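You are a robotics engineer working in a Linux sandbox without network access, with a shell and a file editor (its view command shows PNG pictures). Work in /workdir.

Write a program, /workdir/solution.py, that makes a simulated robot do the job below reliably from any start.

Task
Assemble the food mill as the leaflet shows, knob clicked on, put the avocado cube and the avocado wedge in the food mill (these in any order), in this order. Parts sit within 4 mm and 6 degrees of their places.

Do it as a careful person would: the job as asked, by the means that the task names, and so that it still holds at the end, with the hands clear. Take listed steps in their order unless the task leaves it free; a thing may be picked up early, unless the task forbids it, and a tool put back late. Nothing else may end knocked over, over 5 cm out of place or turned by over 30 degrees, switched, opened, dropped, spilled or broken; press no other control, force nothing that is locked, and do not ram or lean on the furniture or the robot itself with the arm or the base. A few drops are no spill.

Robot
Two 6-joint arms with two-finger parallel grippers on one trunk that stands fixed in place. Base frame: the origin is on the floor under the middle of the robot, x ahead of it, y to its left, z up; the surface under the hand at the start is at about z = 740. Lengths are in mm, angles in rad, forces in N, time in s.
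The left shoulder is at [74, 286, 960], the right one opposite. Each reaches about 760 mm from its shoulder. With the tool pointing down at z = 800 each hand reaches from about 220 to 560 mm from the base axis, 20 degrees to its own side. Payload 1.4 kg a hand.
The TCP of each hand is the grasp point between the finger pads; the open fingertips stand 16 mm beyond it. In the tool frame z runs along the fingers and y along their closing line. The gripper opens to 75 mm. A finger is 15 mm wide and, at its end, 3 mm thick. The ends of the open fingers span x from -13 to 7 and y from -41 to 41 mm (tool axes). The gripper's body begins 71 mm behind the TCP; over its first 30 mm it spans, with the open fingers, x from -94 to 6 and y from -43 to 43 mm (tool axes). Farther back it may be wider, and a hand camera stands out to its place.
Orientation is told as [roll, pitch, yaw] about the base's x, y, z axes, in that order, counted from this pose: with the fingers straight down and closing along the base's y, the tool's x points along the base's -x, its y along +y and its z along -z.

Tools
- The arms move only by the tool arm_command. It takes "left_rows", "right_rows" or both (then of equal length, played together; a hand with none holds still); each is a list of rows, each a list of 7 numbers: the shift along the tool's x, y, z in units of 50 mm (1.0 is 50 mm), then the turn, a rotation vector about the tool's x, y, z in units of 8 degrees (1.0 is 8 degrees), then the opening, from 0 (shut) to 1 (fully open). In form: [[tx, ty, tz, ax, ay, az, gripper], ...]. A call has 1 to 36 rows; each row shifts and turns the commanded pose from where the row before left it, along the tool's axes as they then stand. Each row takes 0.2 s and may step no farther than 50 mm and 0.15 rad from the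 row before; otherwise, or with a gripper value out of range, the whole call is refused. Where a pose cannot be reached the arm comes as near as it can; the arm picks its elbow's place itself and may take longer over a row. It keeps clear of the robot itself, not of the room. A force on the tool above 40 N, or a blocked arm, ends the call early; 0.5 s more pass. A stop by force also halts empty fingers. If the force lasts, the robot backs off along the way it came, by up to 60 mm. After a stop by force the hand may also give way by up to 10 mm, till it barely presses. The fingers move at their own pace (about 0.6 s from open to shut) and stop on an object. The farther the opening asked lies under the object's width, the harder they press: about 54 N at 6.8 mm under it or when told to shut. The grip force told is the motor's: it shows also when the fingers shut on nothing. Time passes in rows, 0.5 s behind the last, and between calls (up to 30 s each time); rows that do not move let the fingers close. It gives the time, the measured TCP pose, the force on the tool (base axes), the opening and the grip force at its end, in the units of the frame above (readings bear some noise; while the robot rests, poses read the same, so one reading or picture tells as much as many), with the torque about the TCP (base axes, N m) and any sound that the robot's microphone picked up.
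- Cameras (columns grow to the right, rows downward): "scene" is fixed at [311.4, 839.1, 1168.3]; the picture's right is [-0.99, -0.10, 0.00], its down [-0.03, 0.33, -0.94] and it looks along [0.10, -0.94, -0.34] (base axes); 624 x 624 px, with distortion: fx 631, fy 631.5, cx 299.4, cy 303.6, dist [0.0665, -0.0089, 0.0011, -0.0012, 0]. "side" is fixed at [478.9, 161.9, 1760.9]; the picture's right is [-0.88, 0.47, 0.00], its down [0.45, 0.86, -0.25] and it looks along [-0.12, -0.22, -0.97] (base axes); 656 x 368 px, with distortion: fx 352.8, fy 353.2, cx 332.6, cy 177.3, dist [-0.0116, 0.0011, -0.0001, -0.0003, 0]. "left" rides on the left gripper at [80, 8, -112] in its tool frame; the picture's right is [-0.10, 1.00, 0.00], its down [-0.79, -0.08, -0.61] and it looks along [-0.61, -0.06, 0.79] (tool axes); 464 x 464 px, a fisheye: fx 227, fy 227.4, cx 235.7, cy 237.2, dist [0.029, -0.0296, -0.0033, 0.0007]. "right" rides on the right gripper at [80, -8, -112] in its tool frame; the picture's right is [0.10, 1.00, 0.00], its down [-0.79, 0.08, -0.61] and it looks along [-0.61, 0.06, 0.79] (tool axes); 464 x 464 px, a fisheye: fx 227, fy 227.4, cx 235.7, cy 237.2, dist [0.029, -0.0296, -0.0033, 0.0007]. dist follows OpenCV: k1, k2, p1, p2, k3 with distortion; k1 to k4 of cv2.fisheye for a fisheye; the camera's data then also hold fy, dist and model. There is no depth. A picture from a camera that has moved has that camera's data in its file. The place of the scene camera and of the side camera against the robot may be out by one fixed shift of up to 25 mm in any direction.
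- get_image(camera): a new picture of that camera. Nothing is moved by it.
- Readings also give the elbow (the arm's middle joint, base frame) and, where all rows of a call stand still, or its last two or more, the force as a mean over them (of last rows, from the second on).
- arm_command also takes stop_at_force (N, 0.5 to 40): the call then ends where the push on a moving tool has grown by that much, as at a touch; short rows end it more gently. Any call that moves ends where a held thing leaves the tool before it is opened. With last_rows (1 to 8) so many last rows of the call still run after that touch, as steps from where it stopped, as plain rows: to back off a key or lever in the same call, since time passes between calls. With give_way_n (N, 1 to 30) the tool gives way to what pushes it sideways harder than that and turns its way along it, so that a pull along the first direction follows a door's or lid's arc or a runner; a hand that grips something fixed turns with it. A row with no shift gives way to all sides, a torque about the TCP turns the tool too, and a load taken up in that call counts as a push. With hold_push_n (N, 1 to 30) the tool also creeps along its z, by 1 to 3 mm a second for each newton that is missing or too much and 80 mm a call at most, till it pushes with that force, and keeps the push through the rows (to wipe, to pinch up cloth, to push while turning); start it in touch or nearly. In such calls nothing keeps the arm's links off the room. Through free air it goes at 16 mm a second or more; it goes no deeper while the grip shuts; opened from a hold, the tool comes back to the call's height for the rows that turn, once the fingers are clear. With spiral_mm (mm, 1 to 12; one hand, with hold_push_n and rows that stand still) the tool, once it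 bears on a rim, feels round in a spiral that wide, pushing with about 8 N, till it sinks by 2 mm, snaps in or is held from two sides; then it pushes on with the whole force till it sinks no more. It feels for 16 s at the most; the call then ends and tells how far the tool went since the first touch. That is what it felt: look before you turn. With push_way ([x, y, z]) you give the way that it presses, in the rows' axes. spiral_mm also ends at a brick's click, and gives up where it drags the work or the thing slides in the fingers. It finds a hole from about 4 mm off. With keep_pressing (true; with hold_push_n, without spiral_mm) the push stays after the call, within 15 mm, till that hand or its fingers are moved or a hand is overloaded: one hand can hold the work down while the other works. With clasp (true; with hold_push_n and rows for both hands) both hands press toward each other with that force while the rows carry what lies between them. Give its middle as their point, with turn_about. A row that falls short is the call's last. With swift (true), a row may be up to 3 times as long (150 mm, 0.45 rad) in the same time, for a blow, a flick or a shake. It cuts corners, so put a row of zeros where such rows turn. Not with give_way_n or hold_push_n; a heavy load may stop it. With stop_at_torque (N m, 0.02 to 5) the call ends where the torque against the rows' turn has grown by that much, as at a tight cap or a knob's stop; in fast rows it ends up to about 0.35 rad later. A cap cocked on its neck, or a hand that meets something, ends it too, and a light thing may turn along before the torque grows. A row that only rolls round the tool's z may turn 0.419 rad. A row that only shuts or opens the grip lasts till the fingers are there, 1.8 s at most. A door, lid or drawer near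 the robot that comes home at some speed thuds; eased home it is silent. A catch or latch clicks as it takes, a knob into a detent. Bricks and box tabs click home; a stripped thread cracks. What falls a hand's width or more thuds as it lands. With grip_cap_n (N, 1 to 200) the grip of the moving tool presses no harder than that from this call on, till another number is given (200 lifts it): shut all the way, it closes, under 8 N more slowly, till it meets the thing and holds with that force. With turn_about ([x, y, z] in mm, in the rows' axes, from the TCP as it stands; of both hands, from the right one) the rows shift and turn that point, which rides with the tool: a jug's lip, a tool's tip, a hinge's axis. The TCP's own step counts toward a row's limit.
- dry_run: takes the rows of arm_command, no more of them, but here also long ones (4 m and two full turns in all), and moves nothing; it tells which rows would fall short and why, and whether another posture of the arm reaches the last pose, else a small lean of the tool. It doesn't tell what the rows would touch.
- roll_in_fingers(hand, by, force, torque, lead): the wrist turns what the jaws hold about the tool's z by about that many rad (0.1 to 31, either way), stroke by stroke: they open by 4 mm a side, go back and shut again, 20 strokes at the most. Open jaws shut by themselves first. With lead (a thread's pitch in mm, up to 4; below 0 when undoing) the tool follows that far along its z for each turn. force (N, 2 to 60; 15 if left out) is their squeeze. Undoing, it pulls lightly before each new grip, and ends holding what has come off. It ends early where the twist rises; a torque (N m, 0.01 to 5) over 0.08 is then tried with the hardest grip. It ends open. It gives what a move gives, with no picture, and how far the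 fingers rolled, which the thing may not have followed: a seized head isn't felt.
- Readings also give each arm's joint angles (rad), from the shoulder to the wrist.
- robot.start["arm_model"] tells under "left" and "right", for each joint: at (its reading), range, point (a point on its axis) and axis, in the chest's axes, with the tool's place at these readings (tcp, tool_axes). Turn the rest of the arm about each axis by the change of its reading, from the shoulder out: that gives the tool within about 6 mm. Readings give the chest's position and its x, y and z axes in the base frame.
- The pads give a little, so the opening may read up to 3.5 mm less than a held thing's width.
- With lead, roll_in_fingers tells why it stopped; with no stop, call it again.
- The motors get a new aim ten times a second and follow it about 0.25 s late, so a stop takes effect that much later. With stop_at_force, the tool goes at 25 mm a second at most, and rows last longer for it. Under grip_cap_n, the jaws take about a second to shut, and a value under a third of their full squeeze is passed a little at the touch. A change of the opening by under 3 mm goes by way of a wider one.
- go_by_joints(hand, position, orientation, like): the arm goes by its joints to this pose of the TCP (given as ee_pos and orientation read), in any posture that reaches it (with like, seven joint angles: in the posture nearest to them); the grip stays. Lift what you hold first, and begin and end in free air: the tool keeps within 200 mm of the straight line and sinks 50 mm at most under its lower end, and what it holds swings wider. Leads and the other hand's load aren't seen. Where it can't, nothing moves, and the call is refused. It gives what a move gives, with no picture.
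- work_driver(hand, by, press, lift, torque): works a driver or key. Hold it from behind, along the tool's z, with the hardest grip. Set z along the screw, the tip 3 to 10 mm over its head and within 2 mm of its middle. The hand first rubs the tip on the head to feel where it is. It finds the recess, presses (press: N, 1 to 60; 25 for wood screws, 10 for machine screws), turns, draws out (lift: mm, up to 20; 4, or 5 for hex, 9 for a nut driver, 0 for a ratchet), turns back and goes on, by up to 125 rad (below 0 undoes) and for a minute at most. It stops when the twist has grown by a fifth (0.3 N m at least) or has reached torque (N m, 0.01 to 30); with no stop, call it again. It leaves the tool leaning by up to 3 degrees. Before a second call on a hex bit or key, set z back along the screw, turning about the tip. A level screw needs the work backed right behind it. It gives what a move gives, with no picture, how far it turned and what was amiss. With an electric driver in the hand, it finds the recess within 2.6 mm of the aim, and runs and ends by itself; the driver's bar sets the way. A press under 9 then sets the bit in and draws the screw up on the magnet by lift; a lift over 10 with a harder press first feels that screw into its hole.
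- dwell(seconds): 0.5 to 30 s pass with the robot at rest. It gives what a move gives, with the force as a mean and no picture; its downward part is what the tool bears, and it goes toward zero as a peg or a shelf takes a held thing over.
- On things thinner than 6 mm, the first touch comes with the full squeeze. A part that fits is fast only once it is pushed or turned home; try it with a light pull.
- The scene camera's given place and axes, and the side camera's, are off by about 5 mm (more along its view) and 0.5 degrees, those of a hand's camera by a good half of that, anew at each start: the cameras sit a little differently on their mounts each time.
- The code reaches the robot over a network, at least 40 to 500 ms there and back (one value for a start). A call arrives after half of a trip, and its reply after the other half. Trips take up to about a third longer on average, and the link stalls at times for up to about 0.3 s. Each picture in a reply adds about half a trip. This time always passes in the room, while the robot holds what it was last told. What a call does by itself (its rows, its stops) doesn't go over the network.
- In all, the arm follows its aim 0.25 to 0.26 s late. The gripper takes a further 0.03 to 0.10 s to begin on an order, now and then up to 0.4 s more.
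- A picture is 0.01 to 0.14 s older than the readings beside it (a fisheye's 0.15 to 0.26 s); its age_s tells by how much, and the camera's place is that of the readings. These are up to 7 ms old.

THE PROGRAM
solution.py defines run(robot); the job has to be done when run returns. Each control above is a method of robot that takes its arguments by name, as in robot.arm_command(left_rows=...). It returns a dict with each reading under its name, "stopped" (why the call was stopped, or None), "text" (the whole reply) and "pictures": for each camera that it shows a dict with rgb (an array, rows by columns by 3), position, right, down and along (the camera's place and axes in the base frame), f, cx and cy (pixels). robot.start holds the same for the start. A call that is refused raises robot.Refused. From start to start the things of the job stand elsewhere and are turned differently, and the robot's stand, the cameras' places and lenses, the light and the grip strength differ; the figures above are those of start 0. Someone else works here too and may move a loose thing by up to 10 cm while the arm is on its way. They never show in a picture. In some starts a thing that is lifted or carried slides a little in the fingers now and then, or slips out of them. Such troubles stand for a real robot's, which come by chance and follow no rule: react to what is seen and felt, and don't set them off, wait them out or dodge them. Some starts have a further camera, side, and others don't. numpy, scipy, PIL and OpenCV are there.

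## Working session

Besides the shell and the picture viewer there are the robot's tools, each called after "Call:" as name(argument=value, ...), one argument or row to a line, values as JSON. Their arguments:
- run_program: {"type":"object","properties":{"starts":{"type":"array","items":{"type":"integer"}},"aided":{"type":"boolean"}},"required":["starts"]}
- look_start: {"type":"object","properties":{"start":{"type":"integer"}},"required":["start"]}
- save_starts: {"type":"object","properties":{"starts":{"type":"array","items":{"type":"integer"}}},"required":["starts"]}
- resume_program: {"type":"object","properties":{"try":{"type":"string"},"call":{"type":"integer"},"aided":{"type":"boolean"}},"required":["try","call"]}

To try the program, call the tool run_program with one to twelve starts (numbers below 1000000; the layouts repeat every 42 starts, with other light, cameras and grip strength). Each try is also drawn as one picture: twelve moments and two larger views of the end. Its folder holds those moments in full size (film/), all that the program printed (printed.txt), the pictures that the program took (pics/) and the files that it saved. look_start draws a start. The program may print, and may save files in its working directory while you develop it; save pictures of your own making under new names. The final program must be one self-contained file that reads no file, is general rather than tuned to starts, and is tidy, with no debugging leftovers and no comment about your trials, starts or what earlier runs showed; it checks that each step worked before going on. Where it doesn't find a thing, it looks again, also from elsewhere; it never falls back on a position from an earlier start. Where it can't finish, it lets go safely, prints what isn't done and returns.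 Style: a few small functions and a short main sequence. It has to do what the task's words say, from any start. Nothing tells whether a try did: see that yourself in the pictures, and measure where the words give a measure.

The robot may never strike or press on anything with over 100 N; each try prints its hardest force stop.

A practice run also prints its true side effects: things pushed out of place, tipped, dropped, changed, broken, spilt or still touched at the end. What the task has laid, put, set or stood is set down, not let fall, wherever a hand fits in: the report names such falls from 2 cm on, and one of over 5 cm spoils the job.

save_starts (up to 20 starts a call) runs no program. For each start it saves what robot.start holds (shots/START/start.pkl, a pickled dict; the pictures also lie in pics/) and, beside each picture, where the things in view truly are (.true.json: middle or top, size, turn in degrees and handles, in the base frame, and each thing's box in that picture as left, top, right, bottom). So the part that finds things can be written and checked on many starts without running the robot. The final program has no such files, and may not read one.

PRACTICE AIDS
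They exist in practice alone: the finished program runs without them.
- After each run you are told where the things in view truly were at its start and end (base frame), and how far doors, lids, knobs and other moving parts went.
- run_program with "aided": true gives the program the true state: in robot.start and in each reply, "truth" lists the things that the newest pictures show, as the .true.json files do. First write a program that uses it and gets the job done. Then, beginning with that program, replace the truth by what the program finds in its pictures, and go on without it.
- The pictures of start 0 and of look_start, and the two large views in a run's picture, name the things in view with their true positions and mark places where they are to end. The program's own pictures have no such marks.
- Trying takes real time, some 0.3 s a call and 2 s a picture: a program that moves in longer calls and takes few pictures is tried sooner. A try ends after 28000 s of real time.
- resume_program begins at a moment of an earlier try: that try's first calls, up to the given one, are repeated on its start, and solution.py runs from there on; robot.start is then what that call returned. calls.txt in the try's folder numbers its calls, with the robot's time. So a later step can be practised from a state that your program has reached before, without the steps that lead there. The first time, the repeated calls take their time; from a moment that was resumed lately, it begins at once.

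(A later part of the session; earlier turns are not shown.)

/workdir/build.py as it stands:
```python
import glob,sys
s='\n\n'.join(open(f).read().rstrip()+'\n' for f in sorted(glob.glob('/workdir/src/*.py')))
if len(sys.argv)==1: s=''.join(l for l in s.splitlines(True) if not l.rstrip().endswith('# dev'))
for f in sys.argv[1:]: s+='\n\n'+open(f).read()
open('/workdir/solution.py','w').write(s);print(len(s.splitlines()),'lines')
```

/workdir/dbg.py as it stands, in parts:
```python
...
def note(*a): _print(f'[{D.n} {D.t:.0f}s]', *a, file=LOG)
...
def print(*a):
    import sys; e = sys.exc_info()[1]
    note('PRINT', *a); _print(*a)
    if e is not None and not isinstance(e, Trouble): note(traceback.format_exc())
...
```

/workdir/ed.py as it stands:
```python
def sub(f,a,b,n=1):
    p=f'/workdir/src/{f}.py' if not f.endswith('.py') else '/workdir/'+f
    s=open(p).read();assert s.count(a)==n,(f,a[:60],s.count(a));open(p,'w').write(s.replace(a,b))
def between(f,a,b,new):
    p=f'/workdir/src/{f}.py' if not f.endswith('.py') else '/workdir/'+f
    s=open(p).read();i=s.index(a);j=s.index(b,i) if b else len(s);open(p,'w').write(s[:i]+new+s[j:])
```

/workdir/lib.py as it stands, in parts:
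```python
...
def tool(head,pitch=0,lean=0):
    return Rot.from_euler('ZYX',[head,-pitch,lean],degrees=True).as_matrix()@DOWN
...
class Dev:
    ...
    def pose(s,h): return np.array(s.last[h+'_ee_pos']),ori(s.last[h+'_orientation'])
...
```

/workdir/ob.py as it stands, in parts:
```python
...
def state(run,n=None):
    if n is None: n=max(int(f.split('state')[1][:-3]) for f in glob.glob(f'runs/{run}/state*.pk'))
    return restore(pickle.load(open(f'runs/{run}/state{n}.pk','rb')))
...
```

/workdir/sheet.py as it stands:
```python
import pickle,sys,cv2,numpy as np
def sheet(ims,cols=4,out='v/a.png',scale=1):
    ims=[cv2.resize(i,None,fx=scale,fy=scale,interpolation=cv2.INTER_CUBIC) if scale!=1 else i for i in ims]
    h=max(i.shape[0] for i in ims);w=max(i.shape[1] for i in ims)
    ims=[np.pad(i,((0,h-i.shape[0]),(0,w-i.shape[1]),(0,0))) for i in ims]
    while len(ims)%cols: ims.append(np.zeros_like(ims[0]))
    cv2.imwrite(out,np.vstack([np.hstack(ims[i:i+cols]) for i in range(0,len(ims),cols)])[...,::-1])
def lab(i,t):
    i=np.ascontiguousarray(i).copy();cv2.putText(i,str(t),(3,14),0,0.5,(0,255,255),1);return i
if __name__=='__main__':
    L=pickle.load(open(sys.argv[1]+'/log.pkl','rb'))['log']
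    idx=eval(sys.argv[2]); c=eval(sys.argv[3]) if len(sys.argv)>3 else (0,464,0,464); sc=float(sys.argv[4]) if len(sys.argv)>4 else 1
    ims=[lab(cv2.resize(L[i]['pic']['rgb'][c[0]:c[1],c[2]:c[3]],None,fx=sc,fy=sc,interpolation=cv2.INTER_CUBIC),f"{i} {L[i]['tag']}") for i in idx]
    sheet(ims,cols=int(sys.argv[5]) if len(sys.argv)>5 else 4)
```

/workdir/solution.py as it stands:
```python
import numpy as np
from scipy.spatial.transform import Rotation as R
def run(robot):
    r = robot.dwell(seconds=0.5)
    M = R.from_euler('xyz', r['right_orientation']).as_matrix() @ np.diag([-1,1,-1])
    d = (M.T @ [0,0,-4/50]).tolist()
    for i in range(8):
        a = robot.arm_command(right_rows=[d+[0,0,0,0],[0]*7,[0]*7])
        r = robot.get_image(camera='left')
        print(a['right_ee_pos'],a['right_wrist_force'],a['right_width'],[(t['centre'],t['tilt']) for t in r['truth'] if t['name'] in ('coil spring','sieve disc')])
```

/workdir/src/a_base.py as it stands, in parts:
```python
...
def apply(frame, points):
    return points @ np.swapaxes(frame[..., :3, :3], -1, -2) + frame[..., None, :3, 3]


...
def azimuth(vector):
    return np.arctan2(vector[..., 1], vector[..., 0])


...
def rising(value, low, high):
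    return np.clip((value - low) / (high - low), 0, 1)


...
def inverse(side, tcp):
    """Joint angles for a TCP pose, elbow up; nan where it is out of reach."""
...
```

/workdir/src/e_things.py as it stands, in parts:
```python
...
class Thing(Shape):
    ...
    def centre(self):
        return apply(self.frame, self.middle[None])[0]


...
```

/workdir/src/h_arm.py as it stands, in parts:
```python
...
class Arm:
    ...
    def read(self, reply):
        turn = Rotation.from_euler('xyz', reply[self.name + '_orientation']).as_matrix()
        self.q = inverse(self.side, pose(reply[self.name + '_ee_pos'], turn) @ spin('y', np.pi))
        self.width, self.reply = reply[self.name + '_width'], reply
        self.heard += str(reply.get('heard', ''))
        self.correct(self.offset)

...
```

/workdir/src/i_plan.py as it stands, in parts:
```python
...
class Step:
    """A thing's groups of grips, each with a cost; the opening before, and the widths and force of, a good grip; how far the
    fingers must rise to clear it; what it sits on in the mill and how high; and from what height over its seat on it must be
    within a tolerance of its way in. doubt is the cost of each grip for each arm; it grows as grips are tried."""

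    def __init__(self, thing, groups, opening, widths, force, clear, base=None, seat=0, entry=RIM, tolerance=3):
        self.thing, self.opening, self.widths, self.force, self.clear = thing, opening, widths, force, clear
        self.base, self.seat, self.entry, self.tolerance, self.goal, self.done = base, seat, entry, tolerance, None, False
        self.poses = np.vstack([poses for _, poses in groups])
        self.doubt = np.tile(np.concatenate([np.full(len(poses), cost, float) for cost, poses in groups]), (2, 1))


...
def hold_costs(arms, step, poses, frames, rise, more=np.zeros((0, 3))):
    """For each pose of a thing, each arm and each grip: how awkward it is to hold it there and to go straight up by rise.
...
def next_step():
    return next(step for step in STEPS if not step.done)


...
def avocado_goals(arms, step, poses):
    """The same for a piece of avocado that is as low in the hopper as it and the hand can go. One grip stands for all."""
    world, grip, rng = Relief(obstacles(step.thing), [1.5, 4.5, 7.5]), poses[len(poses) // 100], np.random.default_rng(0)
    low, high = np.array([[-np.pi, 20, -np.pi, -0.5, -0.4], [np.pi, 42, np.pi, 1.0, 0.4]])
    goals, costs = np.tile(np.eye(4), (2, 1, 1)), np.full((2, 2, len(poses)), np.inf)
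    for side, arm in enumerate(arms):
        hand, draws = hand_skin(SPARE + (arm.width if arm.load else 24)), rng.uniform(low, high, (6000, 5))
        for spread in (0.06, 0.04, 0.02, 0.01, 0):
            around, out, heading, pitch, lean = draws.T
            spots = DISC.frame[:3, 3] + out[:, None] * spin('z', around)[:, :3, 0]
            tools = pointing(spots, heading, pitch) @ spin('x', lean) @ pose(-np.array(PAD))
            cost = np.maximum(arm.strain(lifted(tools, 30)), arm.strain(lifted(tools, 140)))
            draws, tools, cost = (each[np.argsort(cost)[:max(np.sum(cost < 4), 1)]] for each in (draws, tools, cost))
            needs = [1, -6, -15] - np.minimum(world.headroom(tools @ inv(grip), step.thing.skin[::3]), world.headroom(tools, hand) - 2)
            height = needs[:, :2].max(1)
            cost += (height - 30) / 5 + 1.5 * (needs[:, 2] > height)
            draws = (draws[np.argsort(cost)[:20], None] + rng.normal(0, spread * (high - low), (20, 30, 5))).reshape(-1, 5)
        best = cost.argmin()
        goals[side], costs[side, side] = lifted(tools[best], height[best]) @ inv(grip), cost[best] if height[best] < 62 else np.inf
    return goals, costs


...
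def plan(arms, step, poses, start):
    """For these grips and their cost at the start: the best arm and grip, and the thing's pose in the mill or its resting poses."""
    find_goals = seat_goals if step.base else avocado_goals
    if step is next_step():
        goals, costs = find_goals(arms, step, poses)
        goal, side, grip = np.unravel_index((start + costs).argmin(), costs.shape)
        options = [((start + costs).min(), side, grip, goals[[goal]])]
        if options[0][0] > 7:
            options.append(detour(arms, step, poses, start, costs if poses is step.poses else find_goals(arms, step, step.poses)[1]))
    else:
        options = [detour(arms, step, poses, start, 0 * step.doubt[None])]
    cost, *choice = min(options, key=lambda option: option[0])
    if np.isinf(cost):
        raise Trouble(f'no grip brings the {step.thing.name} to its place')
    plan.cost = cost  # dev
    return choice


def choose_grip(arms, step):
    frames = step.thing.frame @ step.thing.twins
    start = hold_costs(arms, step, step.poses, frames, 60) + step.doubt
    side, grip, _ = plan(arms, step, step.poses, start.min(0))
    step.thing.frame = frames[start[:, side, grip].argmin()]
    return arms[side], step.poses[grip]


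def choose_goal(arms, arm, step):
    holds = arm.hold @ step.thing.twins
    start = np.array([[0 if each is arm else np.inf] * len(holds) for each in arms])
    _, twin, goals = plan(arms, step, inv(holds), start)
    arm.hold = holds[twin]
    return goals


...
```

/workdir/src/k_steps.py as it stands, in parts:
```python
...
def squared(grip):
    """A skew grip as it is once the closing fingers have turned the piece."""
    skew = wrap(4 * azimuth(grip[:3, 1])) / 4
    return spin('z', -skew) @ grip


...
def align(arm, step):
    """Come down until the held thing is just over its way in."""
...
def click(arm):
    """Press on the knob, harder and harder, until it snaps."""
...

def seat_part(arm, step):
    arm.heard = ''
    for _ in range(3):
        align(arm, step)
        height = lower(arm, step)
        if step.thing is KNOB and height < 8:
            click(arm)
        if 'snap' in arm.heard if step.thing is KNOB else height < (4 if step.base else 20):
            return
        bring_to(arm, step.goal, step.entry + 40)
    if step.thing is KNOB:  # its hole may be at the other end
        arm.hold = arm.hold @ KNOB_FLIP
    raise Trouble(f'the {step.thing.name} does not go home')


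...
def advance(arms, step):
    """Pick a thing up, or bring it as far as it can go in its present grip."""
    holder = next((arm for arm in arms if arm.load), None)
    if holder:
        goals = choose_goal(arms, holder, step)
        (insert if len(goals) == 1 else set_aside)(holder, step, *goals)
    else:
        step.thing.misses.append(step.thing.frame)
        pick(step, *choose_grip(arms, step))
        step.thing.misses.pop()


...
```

Call:
resume_program(
  try="041_start325",
  call=228,
  aided=true,
)

```text
start 325: the program ran to its end; ended at 377 s after 17 calls; force stops 0; side effects: mill spring is still touched; picture: runs/044_start325/film.png
truly, at the start (base frame, mm): yellow pudding basin middle [319.0, 31.0, 776.0], turned -1.0 degrees; mill hopper middle [396.0, 209.0, 774.0], turned 7.0 degrees; sieve disc middle [580.0, -141.0, 793.0], turned -91.0 degrees; crank paddle middle [319.0, -255.0, 767.0], turned 3.0 degrees; coil spring middle [462.0, -206.0, 762.0], turned 160.0 degrees; lock knob middle [440.0, -61.0, 749.0], turned 155.0 degrees; avocado cube middle [553.0, 41.0, 756.0], turned -157.0 degrees; food mill top [358.0, 205.0, 765.0], turned -83.0 degrees; avocado wedge middle [503.0, 13.0, 756.0], turned -145.0 degrees; oak peg board middle [453.0, -209.0, 757.0], turned -98.0 degrees; condensed milk tin middle [347.0, -375.0, 773.0], turned -90.0 degrees; blue tasting dish middle [528.0, 27.0, 744.0], turned -151.0 degrees; sprinkles jar middle [432.0, -375.0, 777.0], turned -90.0 degrees; chocolate tub middle [557.0, -297.0, 767.0], turned -90.0 degrees; vanilla bottle middle [510.0, -383.0, 781.0], turned -90.0 degrees; wafer box middle [590.0, -383.0, 780.0], turned -90.0 degrees
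truly, at the end (base frame, mm): yellow pudding basin middle [319.0, 31.0, 776.0], turned -1.0 degrees; mill hopper middle [296.0, 1.0, 810.0], turned -129.0 degrees; sieve disc middle [321.0, 32.0, 833.0], turned -16.0 degrees; crank paddle middle [321.0, 40.0, 834.0], turned 89.0 degrees; coil spring middle [321.0, 33.0, 865.0], turned -109.0 degrees; lock knob middle [440.0, -61.0, 749.0], turned 155.0 degrees; avocado cube middle [553.0, 41.0, 756.0], turned -157.0 degrees; food mill top [320.0, 31.0, 802.0], turned 141.0 degrees; avocado wedge middle [503.0, 13.0, 756.0], turned -145.0 degrees; blue tasting dish middle [528.0, 27.0, 744.0], turned -151.0 degrees; oak peg board middle [453.0, -209.0, 757.0], turned -98.0 degrees; chocolate tub middle [557.0, -297.0, 767.0], turned -90.0 degrees; condensed milk tin middle [347.0, -375.0, 773.0], turned -90.0 degrees; churn bridge middle [555.0, 533.0, 759.0], turned 0.0 degrees; bridge rest middle [555.0, 533.0, 747.0], turned 0.0 degrees; sprinkles jar middle [432.0, -375.0, 777.0], turned -90.0 degrees
[323.5, 19.4, 898.1] [0.9, 1.0, 5.6] 13.6 [([319.0, 29.0, 833.0], 0), ([321.0, 31.0, 885.0], 21)]
[323.1, 19.7, 897.4] [-3.6, -4.5, 5.3] 13.5 [([319.0, 29.0, 833.0], 0), ([321.0, 31.0, 885.0], 21)]
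[324.1, 18.8, 896.8] [-2.1, -3.4, 6.3] 13.5 [([320.0, 29.0, 833.0], 0), ([321.0, 31.0, 884.0], 20)]
[323.7, 19.1, 896.4] [-1.1, -0.3, 10.0] 13.5 [([320.0, 30.0, 833.0], 0), ([321.0, 31.0, 884.0], 20)]
[323.9, 18.8, 895.2] [-1.1, -0.4, 9.5] 13.5 [([320.0, 30.0, 833.0], 0), ([321.0, 31.0, 883.0], 18)]
[324.0, 19.2, 894.4] [-1.4, -1.1, 10.9] 13.5 [([320.0, 30.0, 834.0], 1), ([321.0, 32.0, 883.0], 17)]
[325.1, 20.1, 892.1] [-1.2, -1.3, 10.4] 13.5 [([321.0, 32.0, 833.0], 0), ([322.0, 33.0, 881.0], 14)]
[324.3, 20.4, 873.8] [-1.0, 0.0, 7.1] 13.5 [([321.0, 32.0, 833.0], 0), ([321.0, 33.0, 865.0], 1)]
```

```bash
cd /workdir && grep -h "GRIP avocado\|GOAL" runs/042_start325/log.txt; cat > y2.py <<'E'
import glob,re
for f in sorted(glob.glob('runs/03[5-9]_*/log.txt')+glob.glob('runs/04*_*/log.txt')):
    L=open(f).read().split('\n');out=[]
    for i,l in enumerate(L):
        if 'LOWER' in l and 'avocado' in L[i-1]:
            m=re.search(r'T\[\s*(\S+)\s+(\S+)\s+(\S+?)\s*\]',L[i-1]); 
            g=next((x for x in L[i+1:i+12] if 'GREEN' in x),None)
            if m and g:
                n=re.search(r'T\[\s*(\S+)\s+(\S+)\s+(\S+?)\s*\]',g)
                out.append(f"{L[i-1].split()[4][0]} {float(m[3]):.0f}>{float(n[3]):.0f}({float(m[3])-float(n[3]):.0f}) L{l.split()[-1]}")
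    if out: print(f.split('/')[1],*out)
E
python3 y2.py; cat offl.py
```

```text
[58 129s] GOAL mill [337.1  30.  777.9] h-130 p5 q[ 1.1  0.6  1.5  0.9  1.5 -1.2] 0.3
[103 199s] GOAL mill [338.2  29.6 783.4] h90 p35 q[ 0.8  0.4  1.8  0.5  1.1 -0.7] 0.1
[154 267s] GOAL mill [341.1  28.9 788.2] h70 p70 q[ 0.7  0.4  2.5 -1.   1.1 -0.2] 3.9
[203 338s] GOAL mill [341.1  30.5 859. ] h50 p15 q[ 0.9  0.6  1.4  0.9  1.6 -0. ] 0.5
[246 397s] GOAL mill [339.4  30.4 877.4] h50 p20 q[ 0.9  0.5  1.6  0.8  1.6 -0. ] 0.0
[283 444s] GRIP avocado wedge left h-55 p30 q[ 0.5  0.9  1.3  0.4  1.4 -0.4] 8.0
[296 467s] GOAL mill [307.4  10.1 825.6] h-67 p13 q[ 1.   0.4  1.9  0.6  1.8 -0.2] 5.2
[331 530s] GRIP avocado cube right h23 p40 q[0.6 1.1 1.1 0.2 1.7 0.2] 1.3
[344 550s] GOAL mill [349.   -5.9 805.1] h99 p26 q[ 0.8  0.5  1.9  0.4  1.3 -0.9] 0.5
035_start19 w 816>803(13) L-3.0 c 813>811(2) L-1.2
035_start21 w 817>800(17) L-3.4 c 818>804(14) L-2.1
035_start22 w 818>807(11) L-0.8 c 816>798(18) L-1.0
035_start24 w 817>805(12) L-1.1 c 813>798(15) L-2.5
035_start26 w 813>802(11) L-3.6 c 813>811(2) L-1.2
035_start30 w 822>813(9) L0.1 c 813>803(10) L-2.2
035_start31 w 837>804(33) L0.0 c 814>807(7) L-0.1
035_start32 w 818>806(12) L-1.2 c 813>801(12) L-1.7
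036_start33 w 816>807(9) L-0.1 c 812>795(17) L-1.8
036_start34 w 817>807(10) L-2.3 c 810>800(10) L-1.1
036_start36 w 820>807(13) L-1.5 c 813>795(18) L-4.5
036_start37 w 817>807(10) L-2.7 c 818>817(1) L-0.4
036_start40 w 818>802(16) L-3.8 c 815>811(4) L-2.6
036_start41 w 816>811(5) L-1.3 c 813>801(12) L-2.4
037_start14 w 815>807(8) L-2.5 c 819>813(6) L2.7
037_start31 w 814>811(3) L0.6 c 812>798(14) L-1.7
037_start35 w 813>804(9) L-3.5 c 815>811(4) L-1.7
037_start39 w 816>802(14) L-5.2 c 813>808(5) L-0.7
040_start254 w 819>798(21) L-0.3 c 818>811(7) L-0.2
040_start256 w 816>801(15) L-2.3 c 819>810(9) L-1.9
040_start257 w 824>807(17) L-1.3 c 813>798(15) L-0.4
040_start259 w 824>814(10) L-1.8 c 813>803(10) L-3.4
040_start260 w 814>802(12) L-3.3 c 817>813(4) L0.4
040_start265 w 813>809(4) L-2.5 c 812>801(11) L-2.4
040_start275 w 814>812(2) L-1.4 c 816>798(18) L-0.4
040_start279 w 820>804(16) L0.7 c 817>813(4) L-1.4
040_start280 w 824>807(17) L-2.1 c 815>812(3) L-2.6
040_start290 w 815>812(3) L-2.1 c 818>795(23) L-2.3
042_start325 w 836>800(36) L-1.4 c 814>807(7) L-1.8
from dev import *
import os
def loadrec(run):
    st,log=pickle.load(open(f'runs/{run}/rec.pkl','rb'))
    for n,k,r in log:
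        for p in r.get('pictures',{}).values(): p['rgb']=cv2.imdecode(p['rgb'],-1)
    return st,log
class Fake:
    def __init__(s,st): s.start=st
def rawviews(run):
    st,log=loadrec(run);arms={h:Arm(Fake(st),h) for h in('left','right')};V=[];T={t['name']:t for t in st.get('truth',[])}
    for i,(n,k,r) in enumerate(log):
        for t in r.get('truth') or []: T[t['name']]=t
        if n=='get_image':
            v=View(r['pictures'][k['camera']],arms[k['camera']]);v.call=i+1;v.qread=arms[k['camera']].q;V.append(v)
        elif 'left_ee_pos' in r:
            for a in arms.values(): a.read(r)
    return V,arms,T
RUNS=sorted(os.path.basename(d) for d in glob.glob('runs/008_*'))
def survey(run,cache=True):
    f=f'runs/{run}/cal.pkl'
    V,arms,T=rawviews(run);V=V[:16];at=Atlas()
    C=pickle.load(open(f,'rb')) if cache and os.path.exists(f) else None
    for a in arms.values():
        vs=[v for v in V if v.arm is a];a.mount=C[1][a.name] if C else find_mount(vs[2:6]);a.wood=wood_tone(vs)
        for v in vs: v.correct(v.error);mask_hands(v,(v.tool,v.width))
    if C:
        for v,e in zip(V,C[0]): v.correct(e)
        at.views=V
    else:
        for v in V: at.add(v,30)
        at.adjust([8,4,2,1,.7]);at.anchor();at.adjust([6,4,2,1,.7,.5,.5])
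        pickle.dump(([v.error for v in V],{h:a.mount for h,a in arms.items()}),open(f,'wb'))
    for a in arms.values(): a.offset=a.error=np.median([v.error for v in V if v.arm is a],0)
    for v in V: v.play=.3
    return at,V,arms,T
PAL=np.array([(120,80,40),(255,0,0),(0,255,0),(255,255,0),(0,0,255),(255,255,255),(255,0,255),(0,0,0)])
def classes(v): return np.clip(colours(v)@PAL*v.clear[...,None],0,255).astype(np.uint8)
NAMES=dict(zip([t.name for t in THINGS],['yellow pudding basin','mill hopper','blue tasting dish','oak peg board','sieve disc','crank paddle','avocado wedge','avocado cube','lock knob','coil spring']))
def volume(run,V):
    f=f'runs/{run}/vol.npz'
    if os.path.exists(f):
        vol=Volume.__new__(Volume);vol.low=np.r_[WORK_AREA[0],TABLE-4];vol.cells=(np.load(f)['c']/np.float32(255)).astype(np.float16);vol.views=V;vol.find_counter()
    else:
        vol=Volume(V);np.savez_compressed(f,c=(255*vol.cells.astype(np.float32)).astype(np.uint8))
    return vol
def located(run,V,vol,T):
    f=f'runs/{run}/things.pkl'
    for th in THINGS: th.frame=None
    if not os.path.exists(f):
        for th in THINGS:
            th.frame,sh=find(th,vol,[740,744,752] if th.size<70 else [740]);t=T[NAMES[th.name]]
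            print(th.name[-6:],f'{sh:.2f}',(th.centre-t['centre']).round().astype(int),int(np.degrees(np.arccos(min(1,th.frame[2,2])))),end='|')
        print()
        pickle.dump([th.frame for th in THINGS],open(f,'wb'))
    for th,F in zip(THINGS,pickle.load(open(f,'rb'))): th.frame=F
def showrelief(R,T={}):
    h=R.layers[...,0];im=cv2.applyColorMap(np.clip((h-740)*2.2,0,255).astype(np.uint8),cv2.COLORMAP_JET)[...,::-1].copy()
    for n,t in T.items():
        if 'size' in t and 'centre' in t and n not in NAMES.values() and t['size'][0]<100:
            cv2.circle(im,(int((t['centre'][1]-R.low[1])/1.5),int((t['centre'][0]-R.low[0])/1.5)),int(t['size'][0]/3),(255,255,255),1)
    return im[::-1,::-1]
```

```bash
cd /workdir && export OMP_NUM_THREADS=1 OPENBLAS_NUM_THREADS=1 && cat ob.py; cat dev.py; cat x5.py | head -30
```

```text
from dev import *
ORDER = [BASIN, HOPPER, DISH, BOARD, DISC, PADDLE, WEDGE, CUBE, KNOB, SPRING]
NAMES=dict(zip([t.name for t in ORDER],['yellow pudding basin','mill hopper','blue tasting dish','oak peg board','sieve disc','crank paddle','avocado wedge','avocado cube','lock knob','coil spring']))
BY={t.name:t for t in THINGS}
def unpack(d,arms):
    v=View.__new__(View);v.__dict__.update(d);v.arm=arms[d['arm']=='right'];v.rgb=cv2.imdecode(d['rgb'],-1);v.clear=cv2.imdecode(d['clear'],-1);return v
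def restore(S):
    arms=[Arm.__new__(Arm),Arm.__new__(Arm)]
    for t,f in zip(ORDER,S['frames']): t.frame=f
    CLUTTER.skin=S['clutter'];CLUTTER.brink=S.get('brink',np.zeros((1,3)))
    for s,d in zip(STEPS,S.get('done',[])): s.done=d
    for a,d,o in zip(arms,S['arms'],arms[::-1]):
        a.__dict__.update(d);a.other=o;a.load=BY.get(d['load']);a.sight=d.get('sight') and unpack(d['sight'],arms)
        if 'tool' not in d: a.correct(a.offset)
    return arms
def obs(run,k):
    S,sp,V,T=pickle.load(open(f'runs/{run}/o{k:03d}.pk','rb'));arms=restore(S)
    return arms,{BY[n]:s for n,s in sp.items()},[unpack(v,arms) for v in V],{t:T.get(NAMES[t.name]) for t in THINGS}
def state(run,n=None):
    if n is None: n=max(int(f.split('state')[1][:-3]) for f in glob.glob(f'runs/{run}/state*.pk'))
    return restore(pickle.load(open(f'runs/{run}/state{n}.pk','rb')))
def rectified(view,centre,half=100,size=800):
    """upright pinhole picture towards centre"""
    z=unit(centre-view.eye);x=unit(np.cross(z,UP));y=np.cross(z,x);u=np.linspace(-half,half,size)
    P=centre+u[None,:,None]*x+u[:,None,None]*y
    im=cv2.remap(view.rgb,view.project(P).astype(np.float32),None,cv2.INTER_CUBIC);d=norm(centre-view.eye)
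    def proj(p): q=p-view.eye;return (np.stack([q@x,q@y],-1)/(q@z)[...,None]*d+half)*(size-1)/2/half
    return im,proj
def dots(im,p,col=(0,255,0),r=3):
    for u in p: cv2.circle(im,(int(u[0]*4),int(u[1]*4)),r,col,-1,cv2.LINE_AA,2)
def survey_(name):
    S,V,T=pickle.load(open(name if '/' in str(name) else f'sv/{int(name):04d}.pk','rb'));arms=restore(S)
    V=[dict(v,play=0.8) for v in V]
    return arms,[unpack(v,arms) for v in V],{t:T.get(NAMES[t.name]) for t in THINGS}|{n:t for n,t in T.items() if n not in NAMES.values()}
SV=sorted(int(f[3:7]) for f in glob.glob('sv/????.pk'))
def tiltof(F): return np.degrees(np.arccos(np.clip(F[2,2],-1,1)))
def align_truth(T):
    """rigid planar map from truth to the survey's frame"""
    A=np.array([T[t]['centre'][:2] for t in (BASIN,DISH,DISC,CUBE,WEDGE)]);B=np.array([t.centre[:2] for t in (BASIN,DISH,DISC,CUBE,WEDGE)])
    a,b=A-A.mean(0),B-B.mean(0);ang=np.arctan2((a[:,0]*b[:,1]-a[:,1]*b[:,0]).sum(),(a*b).sum())
    return pose([*B.mean(0),0])@spin('z',ang)@pose([*-A.mean(0),0])
import glob,pickle,json,time,sys
for f in sorted(glob.glob('/workdir/src/*.py')): exec(compile(open(f).read(),f,'exec'))
from sheet import sheet,lab
np.set_printoptions(precision=2,suppress=True,linewidth=200)
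def picframe(p):
    return pose(p['position'],Rotation.from_matrix(np.array([p['right'],p['down'],p['along']]).T).as_matrix())
def readframe(r,h): return pose(r[h+'_ee_pos'],Rotation.from_euler('xyz',r[h+'_orientation']).as_matrix())@spin('y',np.pi)
def draw(view,items,size=464,pad=12,g=1,centre=None,r=None,text=''):
    D=depth_picture(view,np.vstack([np.zeros((0,3))]+[apply(f,s.skin) for s,f in items if isinstance(s,Shape)]))
    P=[apply(f,s.outline(view,f,2.0)[:,:3] if isinstance(s,Shape) else s) for s,f in items]
    P=[view.project(p[visible(view,p,D)] if isinstance(s,Shape) else p) for p,(s,f) in zip(P,items)]
    A=np.vstack(P) if sum(map(len,P)) else np.array([[0,0],[464,464.]])
    c=(A.min(0)+A.max(0))/2 if centre is None else np.array(centre,float);r=r or min(232,(A.max(0)-A.min(0)).max()/2+pad);k=size/2/r
    M=np.array([[k,0,size/2-k*c[0]],[0,k,size/2-k*c[1]]])
    im=cv2.warpAffine((255*(view.rgb/255.)**g).astype(np.uint8),M,(size,size),flags=cv2.INTER_CUBIC)
    for p,col in zip(P,[(0,255,0),(0,80,255),(255,0,255),(0,255,255),(255,255,0),(255,0,0),(255,255,255)]*3):
        for u in p@M[:,:2].T+M[:,2]: cv2.circle(im,(int(u[0]*4),int(u[1]*4)),3,col,-1,cv2.LINE_AA,2)
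    return lab(im,text)
from ed import *
# observe
sub('j_look','def observe(spreads, views, reaches=(5, 4, 3, 2, 1.5)):','def observe(spreads, views, first=0):')
sub('j_look',"Gives the share of each thing's outline that showed where it should.","Gives the share of each thing's outline that showed where it should, in the views from first on.")
sub('j_look','spread, reaches,\n','spread, (5, 4, 3, 2, 1.5),\n')
sub('j_look','hits.sum(1) / (counts.sum(1) + 5)','(hits[:, first:].sum(1) + 1.5) / (counts[:, first:].sum(1) + 5)')
sub('k_steps','else TILTED}, views)[thing] < 0.3:','else TILTED}, views, -1)[thing] < 0.22:')
# bare volume
sub('a_base','import contextlib\n','import contextlib\nimport functools\n')
sub('f_search','''    def __init__(self, views):
        self.low, self.views = np.r_[WORK_AREA[0], TABLE - 4], views
        pictures = [weighted(colours(view), view.clear) for view in views]
''','''    def __init__(self, views, without=()):
        self.low, self.views = np.r_[WORK_AREA[0], TABLE - 4], views
        pictures = [weighted(colours(view), view.clear * (depth_picture(view, skins(without)) == 1e4)) for view in views]
''')
sub('f_search','''    def find_counter(self):''','''    @functools.cached_property
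    def bare(self):
        """The same without the big parts, next to which a small one hardly stands out."""
        return Volume(self.views, [BASIN, HOPPER, DISC, PADDLE])

    def find_counter(self):''')
sub('f_search','''    for _ in range(4):
        for tilts in thing.lies:
            frames = guesses(thing, volume, TABLE''','''    for turn in range(4):
        space = volume.bare if turn % 2 and thing.size < 35 else volume
        for tilts in thing.lies:
            frames = guesses(thing, space, TABLE''')
sub('f_search','score = share ** 2 * volume.match(','score = share ** 2 * space.match(')
# early fetch
```

```bash
cd /workdir && export OMP_NUM_THREADS=1 OPENBLAS_NUM_THREADS=1 && cat > y3.py <<'E'
from ob import *
import re
def desc(side, tool): return f"h{np.degrees(azimuth(-tool[:3, 0])):.0f} p{np.degrees(np.arctan2(-tool[2, 0], -tool[2, 2])):.0f} q{inverse(side, tool).round(1)}"
for run in sys.argv[1:]:
  for l in open(f'runs/{run}/log.txt'):
    if '==== DO avocado' in l:
        arms=state(run,int(l[1:].split()[0]));step=next_step();t=time.time()
        arm,grip=choose_grip(arms,step);c=plan.cost;d=desc(arm.side,step.thing.frame@grip)
        arm.load,arm.hold,arm.width=step.thing,inv(squared(grip)),24 if abs(grip[0,1])>.6 else (46 if step.thing is WEDGE else 29)
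        g=choose_goal(arms,arm,step)
        print(run,step.thing.name[8],arm.name,d,f'{c:.1f} ->',len(g),(apply(g[0],step.thing.middle[None])[0]-DISC.frame[:3,3]).round(),desc(arm.side,g[0]@inv(arm.hold)),f'{plan.cost:.1f} {time.time()-t:.0f}s')
E
python3 y3.py 042_start325 035_start31 037_start31 040_start257 040_start259 040_start280
```

```text
042_start325 w left h-55 p30 q[ 0.5  0.9  1.3  0.4  1.4 -0.4] 8.0 -> 1 [-37. -11.  51.] h-74 p5 q[ 1.   0.5  1.8  0.7  1.8 -0.3] 5.5 4s
042_start325 c right h23 p40 q[0.6 1.1 1.1 0.2 1.7 0.2] 1.3 -> 1 [  4. -35.  29.] h103 p26 q[ 0.7  0.6  1.7  0.7  1.1 -1.1] 0.7 2s
035_start31 w right h34 p20 q[0.6 1.2 0.8 0.8 1.6 0. ] 4.1 -> 1 [  4. -32.  31.] h92 p19 q[ 0.8  0.5  1.8  0.5  1.4 -0.7] 0.4 2s
035_start31 c right h24 p40 q[0.6 1.1 1.1 0.2 1.7 0.1] 0.9 -> 1 [-24. -24.  27.] h48 p18 q[0.9 0.5 1.9 0.5 1.6 0. ] 0.2 2s
035_start31 c right h22 p40 q[0.6 1.1 1.1 0.2 1.7 0.2] 0.8 -> 1 [-25. -22.  24.] h41 p24 q[0.9 0.4 2.  0.3 1.6 0.2] -0.4 2s
035_start31 c right h23 p40 q[0.6 1.1 1.1 0.2 1.7 0.2] 1.2 -> 1 [-15. -31.  26.] h65 p25 q[ 0.8  0.4  2.   0.3  1.4 -0.3] 0.1 2s
037_start31 w right h34 p20 q[ 0.6  1.2  0.8  0.8  1.6 -0. ] 6.5 -> 1 [-17. -27.  32.] h55 p20 q[ 0.9  0.5  1.9  0.4  1.6 -0.1] 0.6 2s
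037_start31 c left h-67 p40 q[ 0.4  1.   1.2  0.4  1.1 -0.7] 0.9 -> 1 [-23.  28.  32.] h-56 p31 q[ 0.7  0.2  2.3  0.1  1.4 -0.2] 1.3 2s
040_start257 w right h1 p0 q[0.5 0.5 2.1 0.5 1.6 0.5] 3.4 -> 1 [-32.   7.  37.] h-7 p24 q[1.  0.8 1.3 0.7 1.9 1. ] 1.7 2s
040_start257 c left h-100 p30 q[ 1.1  0.8  1.7  0.2  1.3 -0.6] 1.2 -> 1 [-19.  30.  30.] h-58 p29 q[ 0.4  0.2  2.3  0.2  1.3 -0.6] 0.8 2s
040_start259 w right h44 p0 q[ 0.5  0.7  1.7  0.7  1.6 -0.3] 1.8 -> 1 [-17. -26.  42.] h47 p36 q[ 0.7  0.9  1.2  0.4  1.6 -0.1] 2.9 2s
040_start259 c left h-58 p30 q[1.1 0.9 1.4 0.3 1.6 0. ] 1.0 -> 1 [-25.  23.  30.] h-41 p32 q[ 0.4  0.6  1.7  0.3  1.4 -0.3] 0.9 1s
040_start280 w right h75 p-0 q[ 0.2  0.5  2.2  0.5  1.6 -1.1] 2.2 -> 1 [-32.  12.  41.] h-5 p29 q[0.5 0.9 1.2 0.5 1.7 0.5] 2.9 1s
040_start280 c right h-27 p10 q[0.2 0.5 2.1 0.4 1.7 0.7] 2.0 -> 1 [-29. -20.  34.] h43 p33 q[ 0.4  0.9  1.2  0.5  1.3 -0.3] 1.9 1s
```

```bash
cd /workdir && export OMP_NUM_THREADS=1 OPENBLAS_NUM_THREADS=1 && python3 - <<'E'
from ed import *
sub('i_plan',"cost += (height - 30) / 5 + 1.5 * (needs[:, 2] > height)","cost += (height - 30) / 5 + 12 * rising(height, 42, 62) + 1.5 * (needs[:, 2] > height)")
E
python3 y3.py 042_start325 037_start31 040_start257 040_start259 040_start280; cat > y4.py <<'E'
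from ob import *
def desc(side, tool): return f"h{np.degrees(azimuth(-tool[:3, 0])):.0f} p{np.degrees(np.arctan2(-tool[2, 0], -tool[2, 2])):.0f} q{inverse(side, tool).round(1)}"
arms=state('042_start325',283);step=next_step()
start = (hold_costs(arms, step, step.poses, step.thing.frame[None], 60) + step.doubt)[0]
for s in (0,1):
    for i in np.argsort(start[s])[:6]: print(s,f'{start[s,i]:.1f}',step.doubt[s,i],desc(arms[s].side,step.thing.frame@step.poses[i]))
print(avocado_goals(arms,step,step.poses)[1][:,:,0])
print(WEDGE.centre,CUBE.centre,BASIN.centre)
E
python3 y4.py
```

```text
042_start325 w left h-55 p30 q[ 0.5  0.9  1.3  0.4  1.4 -0.4] 8.0 -> 1 [-31. -23.  48.] h-72 p24 q[ 1.   0.3  2.1  0.3  1.7 -0.3] 12.2 6s
042_start325 c right h23 p40 q[0.6 1.1 1.1 0.2 1.7 0.2] 0.9 -> 1 [  9. -33.  29.] h102 p27 q[ 0.7  0.5  1.9  0.4  1.2 -1. ] 0.6 2s
037_start31 w right h34 p20 q[ 0.6  1.2  0.8  0.8  1.6 -0. ] 6.6 -> 1 [  7. -31.  32.] h100 p20 q[ 0.8  0.5  1.8  0.6  1.3 -0.9] 0.7 2s
037_start31 c left h-67 p40 q[ 0.4  1.   1.2  0.4  1.1 -0.7] 0.6 -> 1 [-20.  30.  31.] h-52 p28 q[ 0.8  0.2  2.3  0.1  1.6 -0.1] 1.1 2s
040_start257 w right h1 p0 q[0.5 0.5 2.1 0.5 1.6 0.5] 3.3 -> 1 [-32.   4.  35.] h-0 p26 q[1.  0.8 1.3 0.7 1.9 0.9] 1.4 2s
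040_start257 c left h-100 p30 q[ 1.1  0.8  1.7  0.2  1.3 -0.6] 1.2 -> 1 [-18.  30.  30.] h-59 p29 q[ 0.4  0.2  2.3  0.2  1.3 -0.6] 0.8 2s
040_start259 w right h44 p0 q[ 0.5  0.7  1.7  0.7  1.6 -0.3] 1.8 -> 1 [-27. -16.  41.] h38 p34 q[0.7 0.9 1.1 0.5 1.5 0. ] 3.0 1s
040_start259 c left h-58 p30 q[1.1 0.9 1.4 0.3 1.6 0. ] 0.9 -> 1 [-26.  23.  31.] h-39 p28 q[ 0.4  0.7  1.6  0.4  1.4 -0.3] 1.0 1s
040_start280 w right h75 p-0 q[ 0.2  0.5  2.2  0.5  1.6 -1.1] 2.1 -> 1 [-33.   6.  40.] h-0 p30 q[0.5 0.9 1.2 0.6 1.7 0.5] 2.8 1s
040_start280 c right h-27 p10 q[0.2 0.5 2.1 0.4 1.7 0.7] 1.7 -> 1 [-23. -28.  34.] h35 p30 q[ 0.6  0.9  1.2  0.5  1.8 -0. ] 2.0 1s
0 7.2 7.0 h-55 p30 q[ 0.5  0.9  1.3  0.4  1.4 -0.4]
0 7.4 7.0 h-55 p40 q[ 0.5  0.9  1.6  0.   1.3 -0.4]
0 7.6 7.0 h-55 p30 q[ 0.5  1.   1.3  0.4  1.4 -0.4]
0 7.8 7.0 h-55 p20 q[ 0.5  1.1  1.   0.7  1.4 -0.4]
0 7.8 7.0 h-55 p40 q[ 0.5  0.9  1.5  0.1  1.3 -0.4]
0 8.2 7.0 h-55 p50 q[ 0.5  0.8  1.8 -0.3  1.2 -0.3]
1 10.9 10.0 h95 p40 q[ 0.5  1.1  1.   0.7  0.9 -1.1]
1 11.4 10.0 h95 p40 q[ 0.4  1.2  1.   0.7  0.9 -1.1]
1 11.6 10.0 h95 p30 q[ 0.5  1.2  0.8  0.9  1.1 -1.1]
1 11.7 10.0 h95 p50 q[ 0.4  1.1  1.1  0.5  0.8 -1.1]
1 11.8 10.0 h95 p50 q[ 0.4  1.1  1.1  0.6  0.8 -1.1]
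1 12.2 10.0 h-85 p-30 q[0.4 1.2 1.1 0.7 1.1 1.9]
[[0.76  inf]
 [ inf 0.23]]
[521.51  12.2  753.97] [572.59  40.55 754.41] [337.9   29.47 775.33]
```

```bash
cd /workdir && cat force.py && python3 - <<'E'
from ed import *
sub('i_plan','''within a tolerance of its way in. doubt is the cost of each grip for each arm; it grows as grips are tried."""''',
'''within a tolerance of its way in. doubt is the cost of each grip for each arm; it grows as grips are tried.
    balks is how often it did not go home in its present grip."""''')
sub('i_plan','''        self.poses = np.vstack([poses for _, poses in groups])
''','''        self.poses, self.balks = np.vstack([poses for _, poses in groups]), 0
''')
sub('i_plan','''        options = [((start + costs).min(), side, grip, goals[[goal]])]
''','''        distrust = 60 * step.balks / step.thing.size  # a small thing may have turned in the fingers unseen
        options = [((start + costs).min() + distrust, side, grip, goals[[goal]])]
''')
sub('k_steps','''def seat_part(arm, step):
    arm.heard = ''
    for _ in range(3):
        align(arm, step)
        height = lower(arm, step)
        if step.thing is KNOB and height < 8:
            click(arm)
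        if 'snap' in arm.heard if step.thing is KNOB else height < (4 if step.base else 20):
            return
''','''def is_home(arm, step, height):
    """Whether the held thing can be let go at this height over its goal."""
    if step.thing is KNOB:
        return 'snap' in arm.heard
    return height < 4 if step.base else height < 20 and step.thing.centre[2] < DISC.frame[2, 3] + 58


def seat_part(arm, step):
    arm.heard = ''
    for _ in range(3):
        align(arm, step)
        height = lower(arm, step)
        if step.thing is KNOB and height < 8:
            click(arm)
        if is_home(arm, step, height):
            return
        step.balks += 1
''')
sub('k_steps','''    else:
        step.thing.misses.append(step.thing.frame)
''','''    else:
        step.balks = 0
        step.thing.misses.append(step.thing.frame)
''')
sub('i_plan','cost[best] if height[best] < 62 else np.inf','cost[best] if height[best] < 60 else np.inf')
E
cat > force2.py <<'E'
_lower2, FORCED = lower, {}
def lower(arm, step):
    n = FORCED[step.thing.name] = FORCED.get(step.thing.name, 0) + 1
    if step.thing in (SPRING, KNOB) and n <= 3:
        a = np.random.default_rng(int(BASIN.centre[0] * 100) + n).uniform(0, 6.3)
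        step.goal = pose([3.5 * np.cos(a), 3.5 * np.sin(a), 0]) @ step.goal
        note('FORCED', inv(arm.tool)[:3, :3] @ [3.5 * np.cos(a), 3.5 * np.sin(a), 0])
    return _lower2(arm, step)
E
python3 build.py dbg.py force2.py
```

```text
_hs = has_slid
FORCED = []
def has_slid(arm):
    out = _hs(arm)
    if not FORCED and int(10 * arm.robot.start['left_ee_pos'][0]) % 8 == (arm.load is DISC):
        FORCED.append(1); note('SLID True (forced)'); return True
    return out
1872 lines
```

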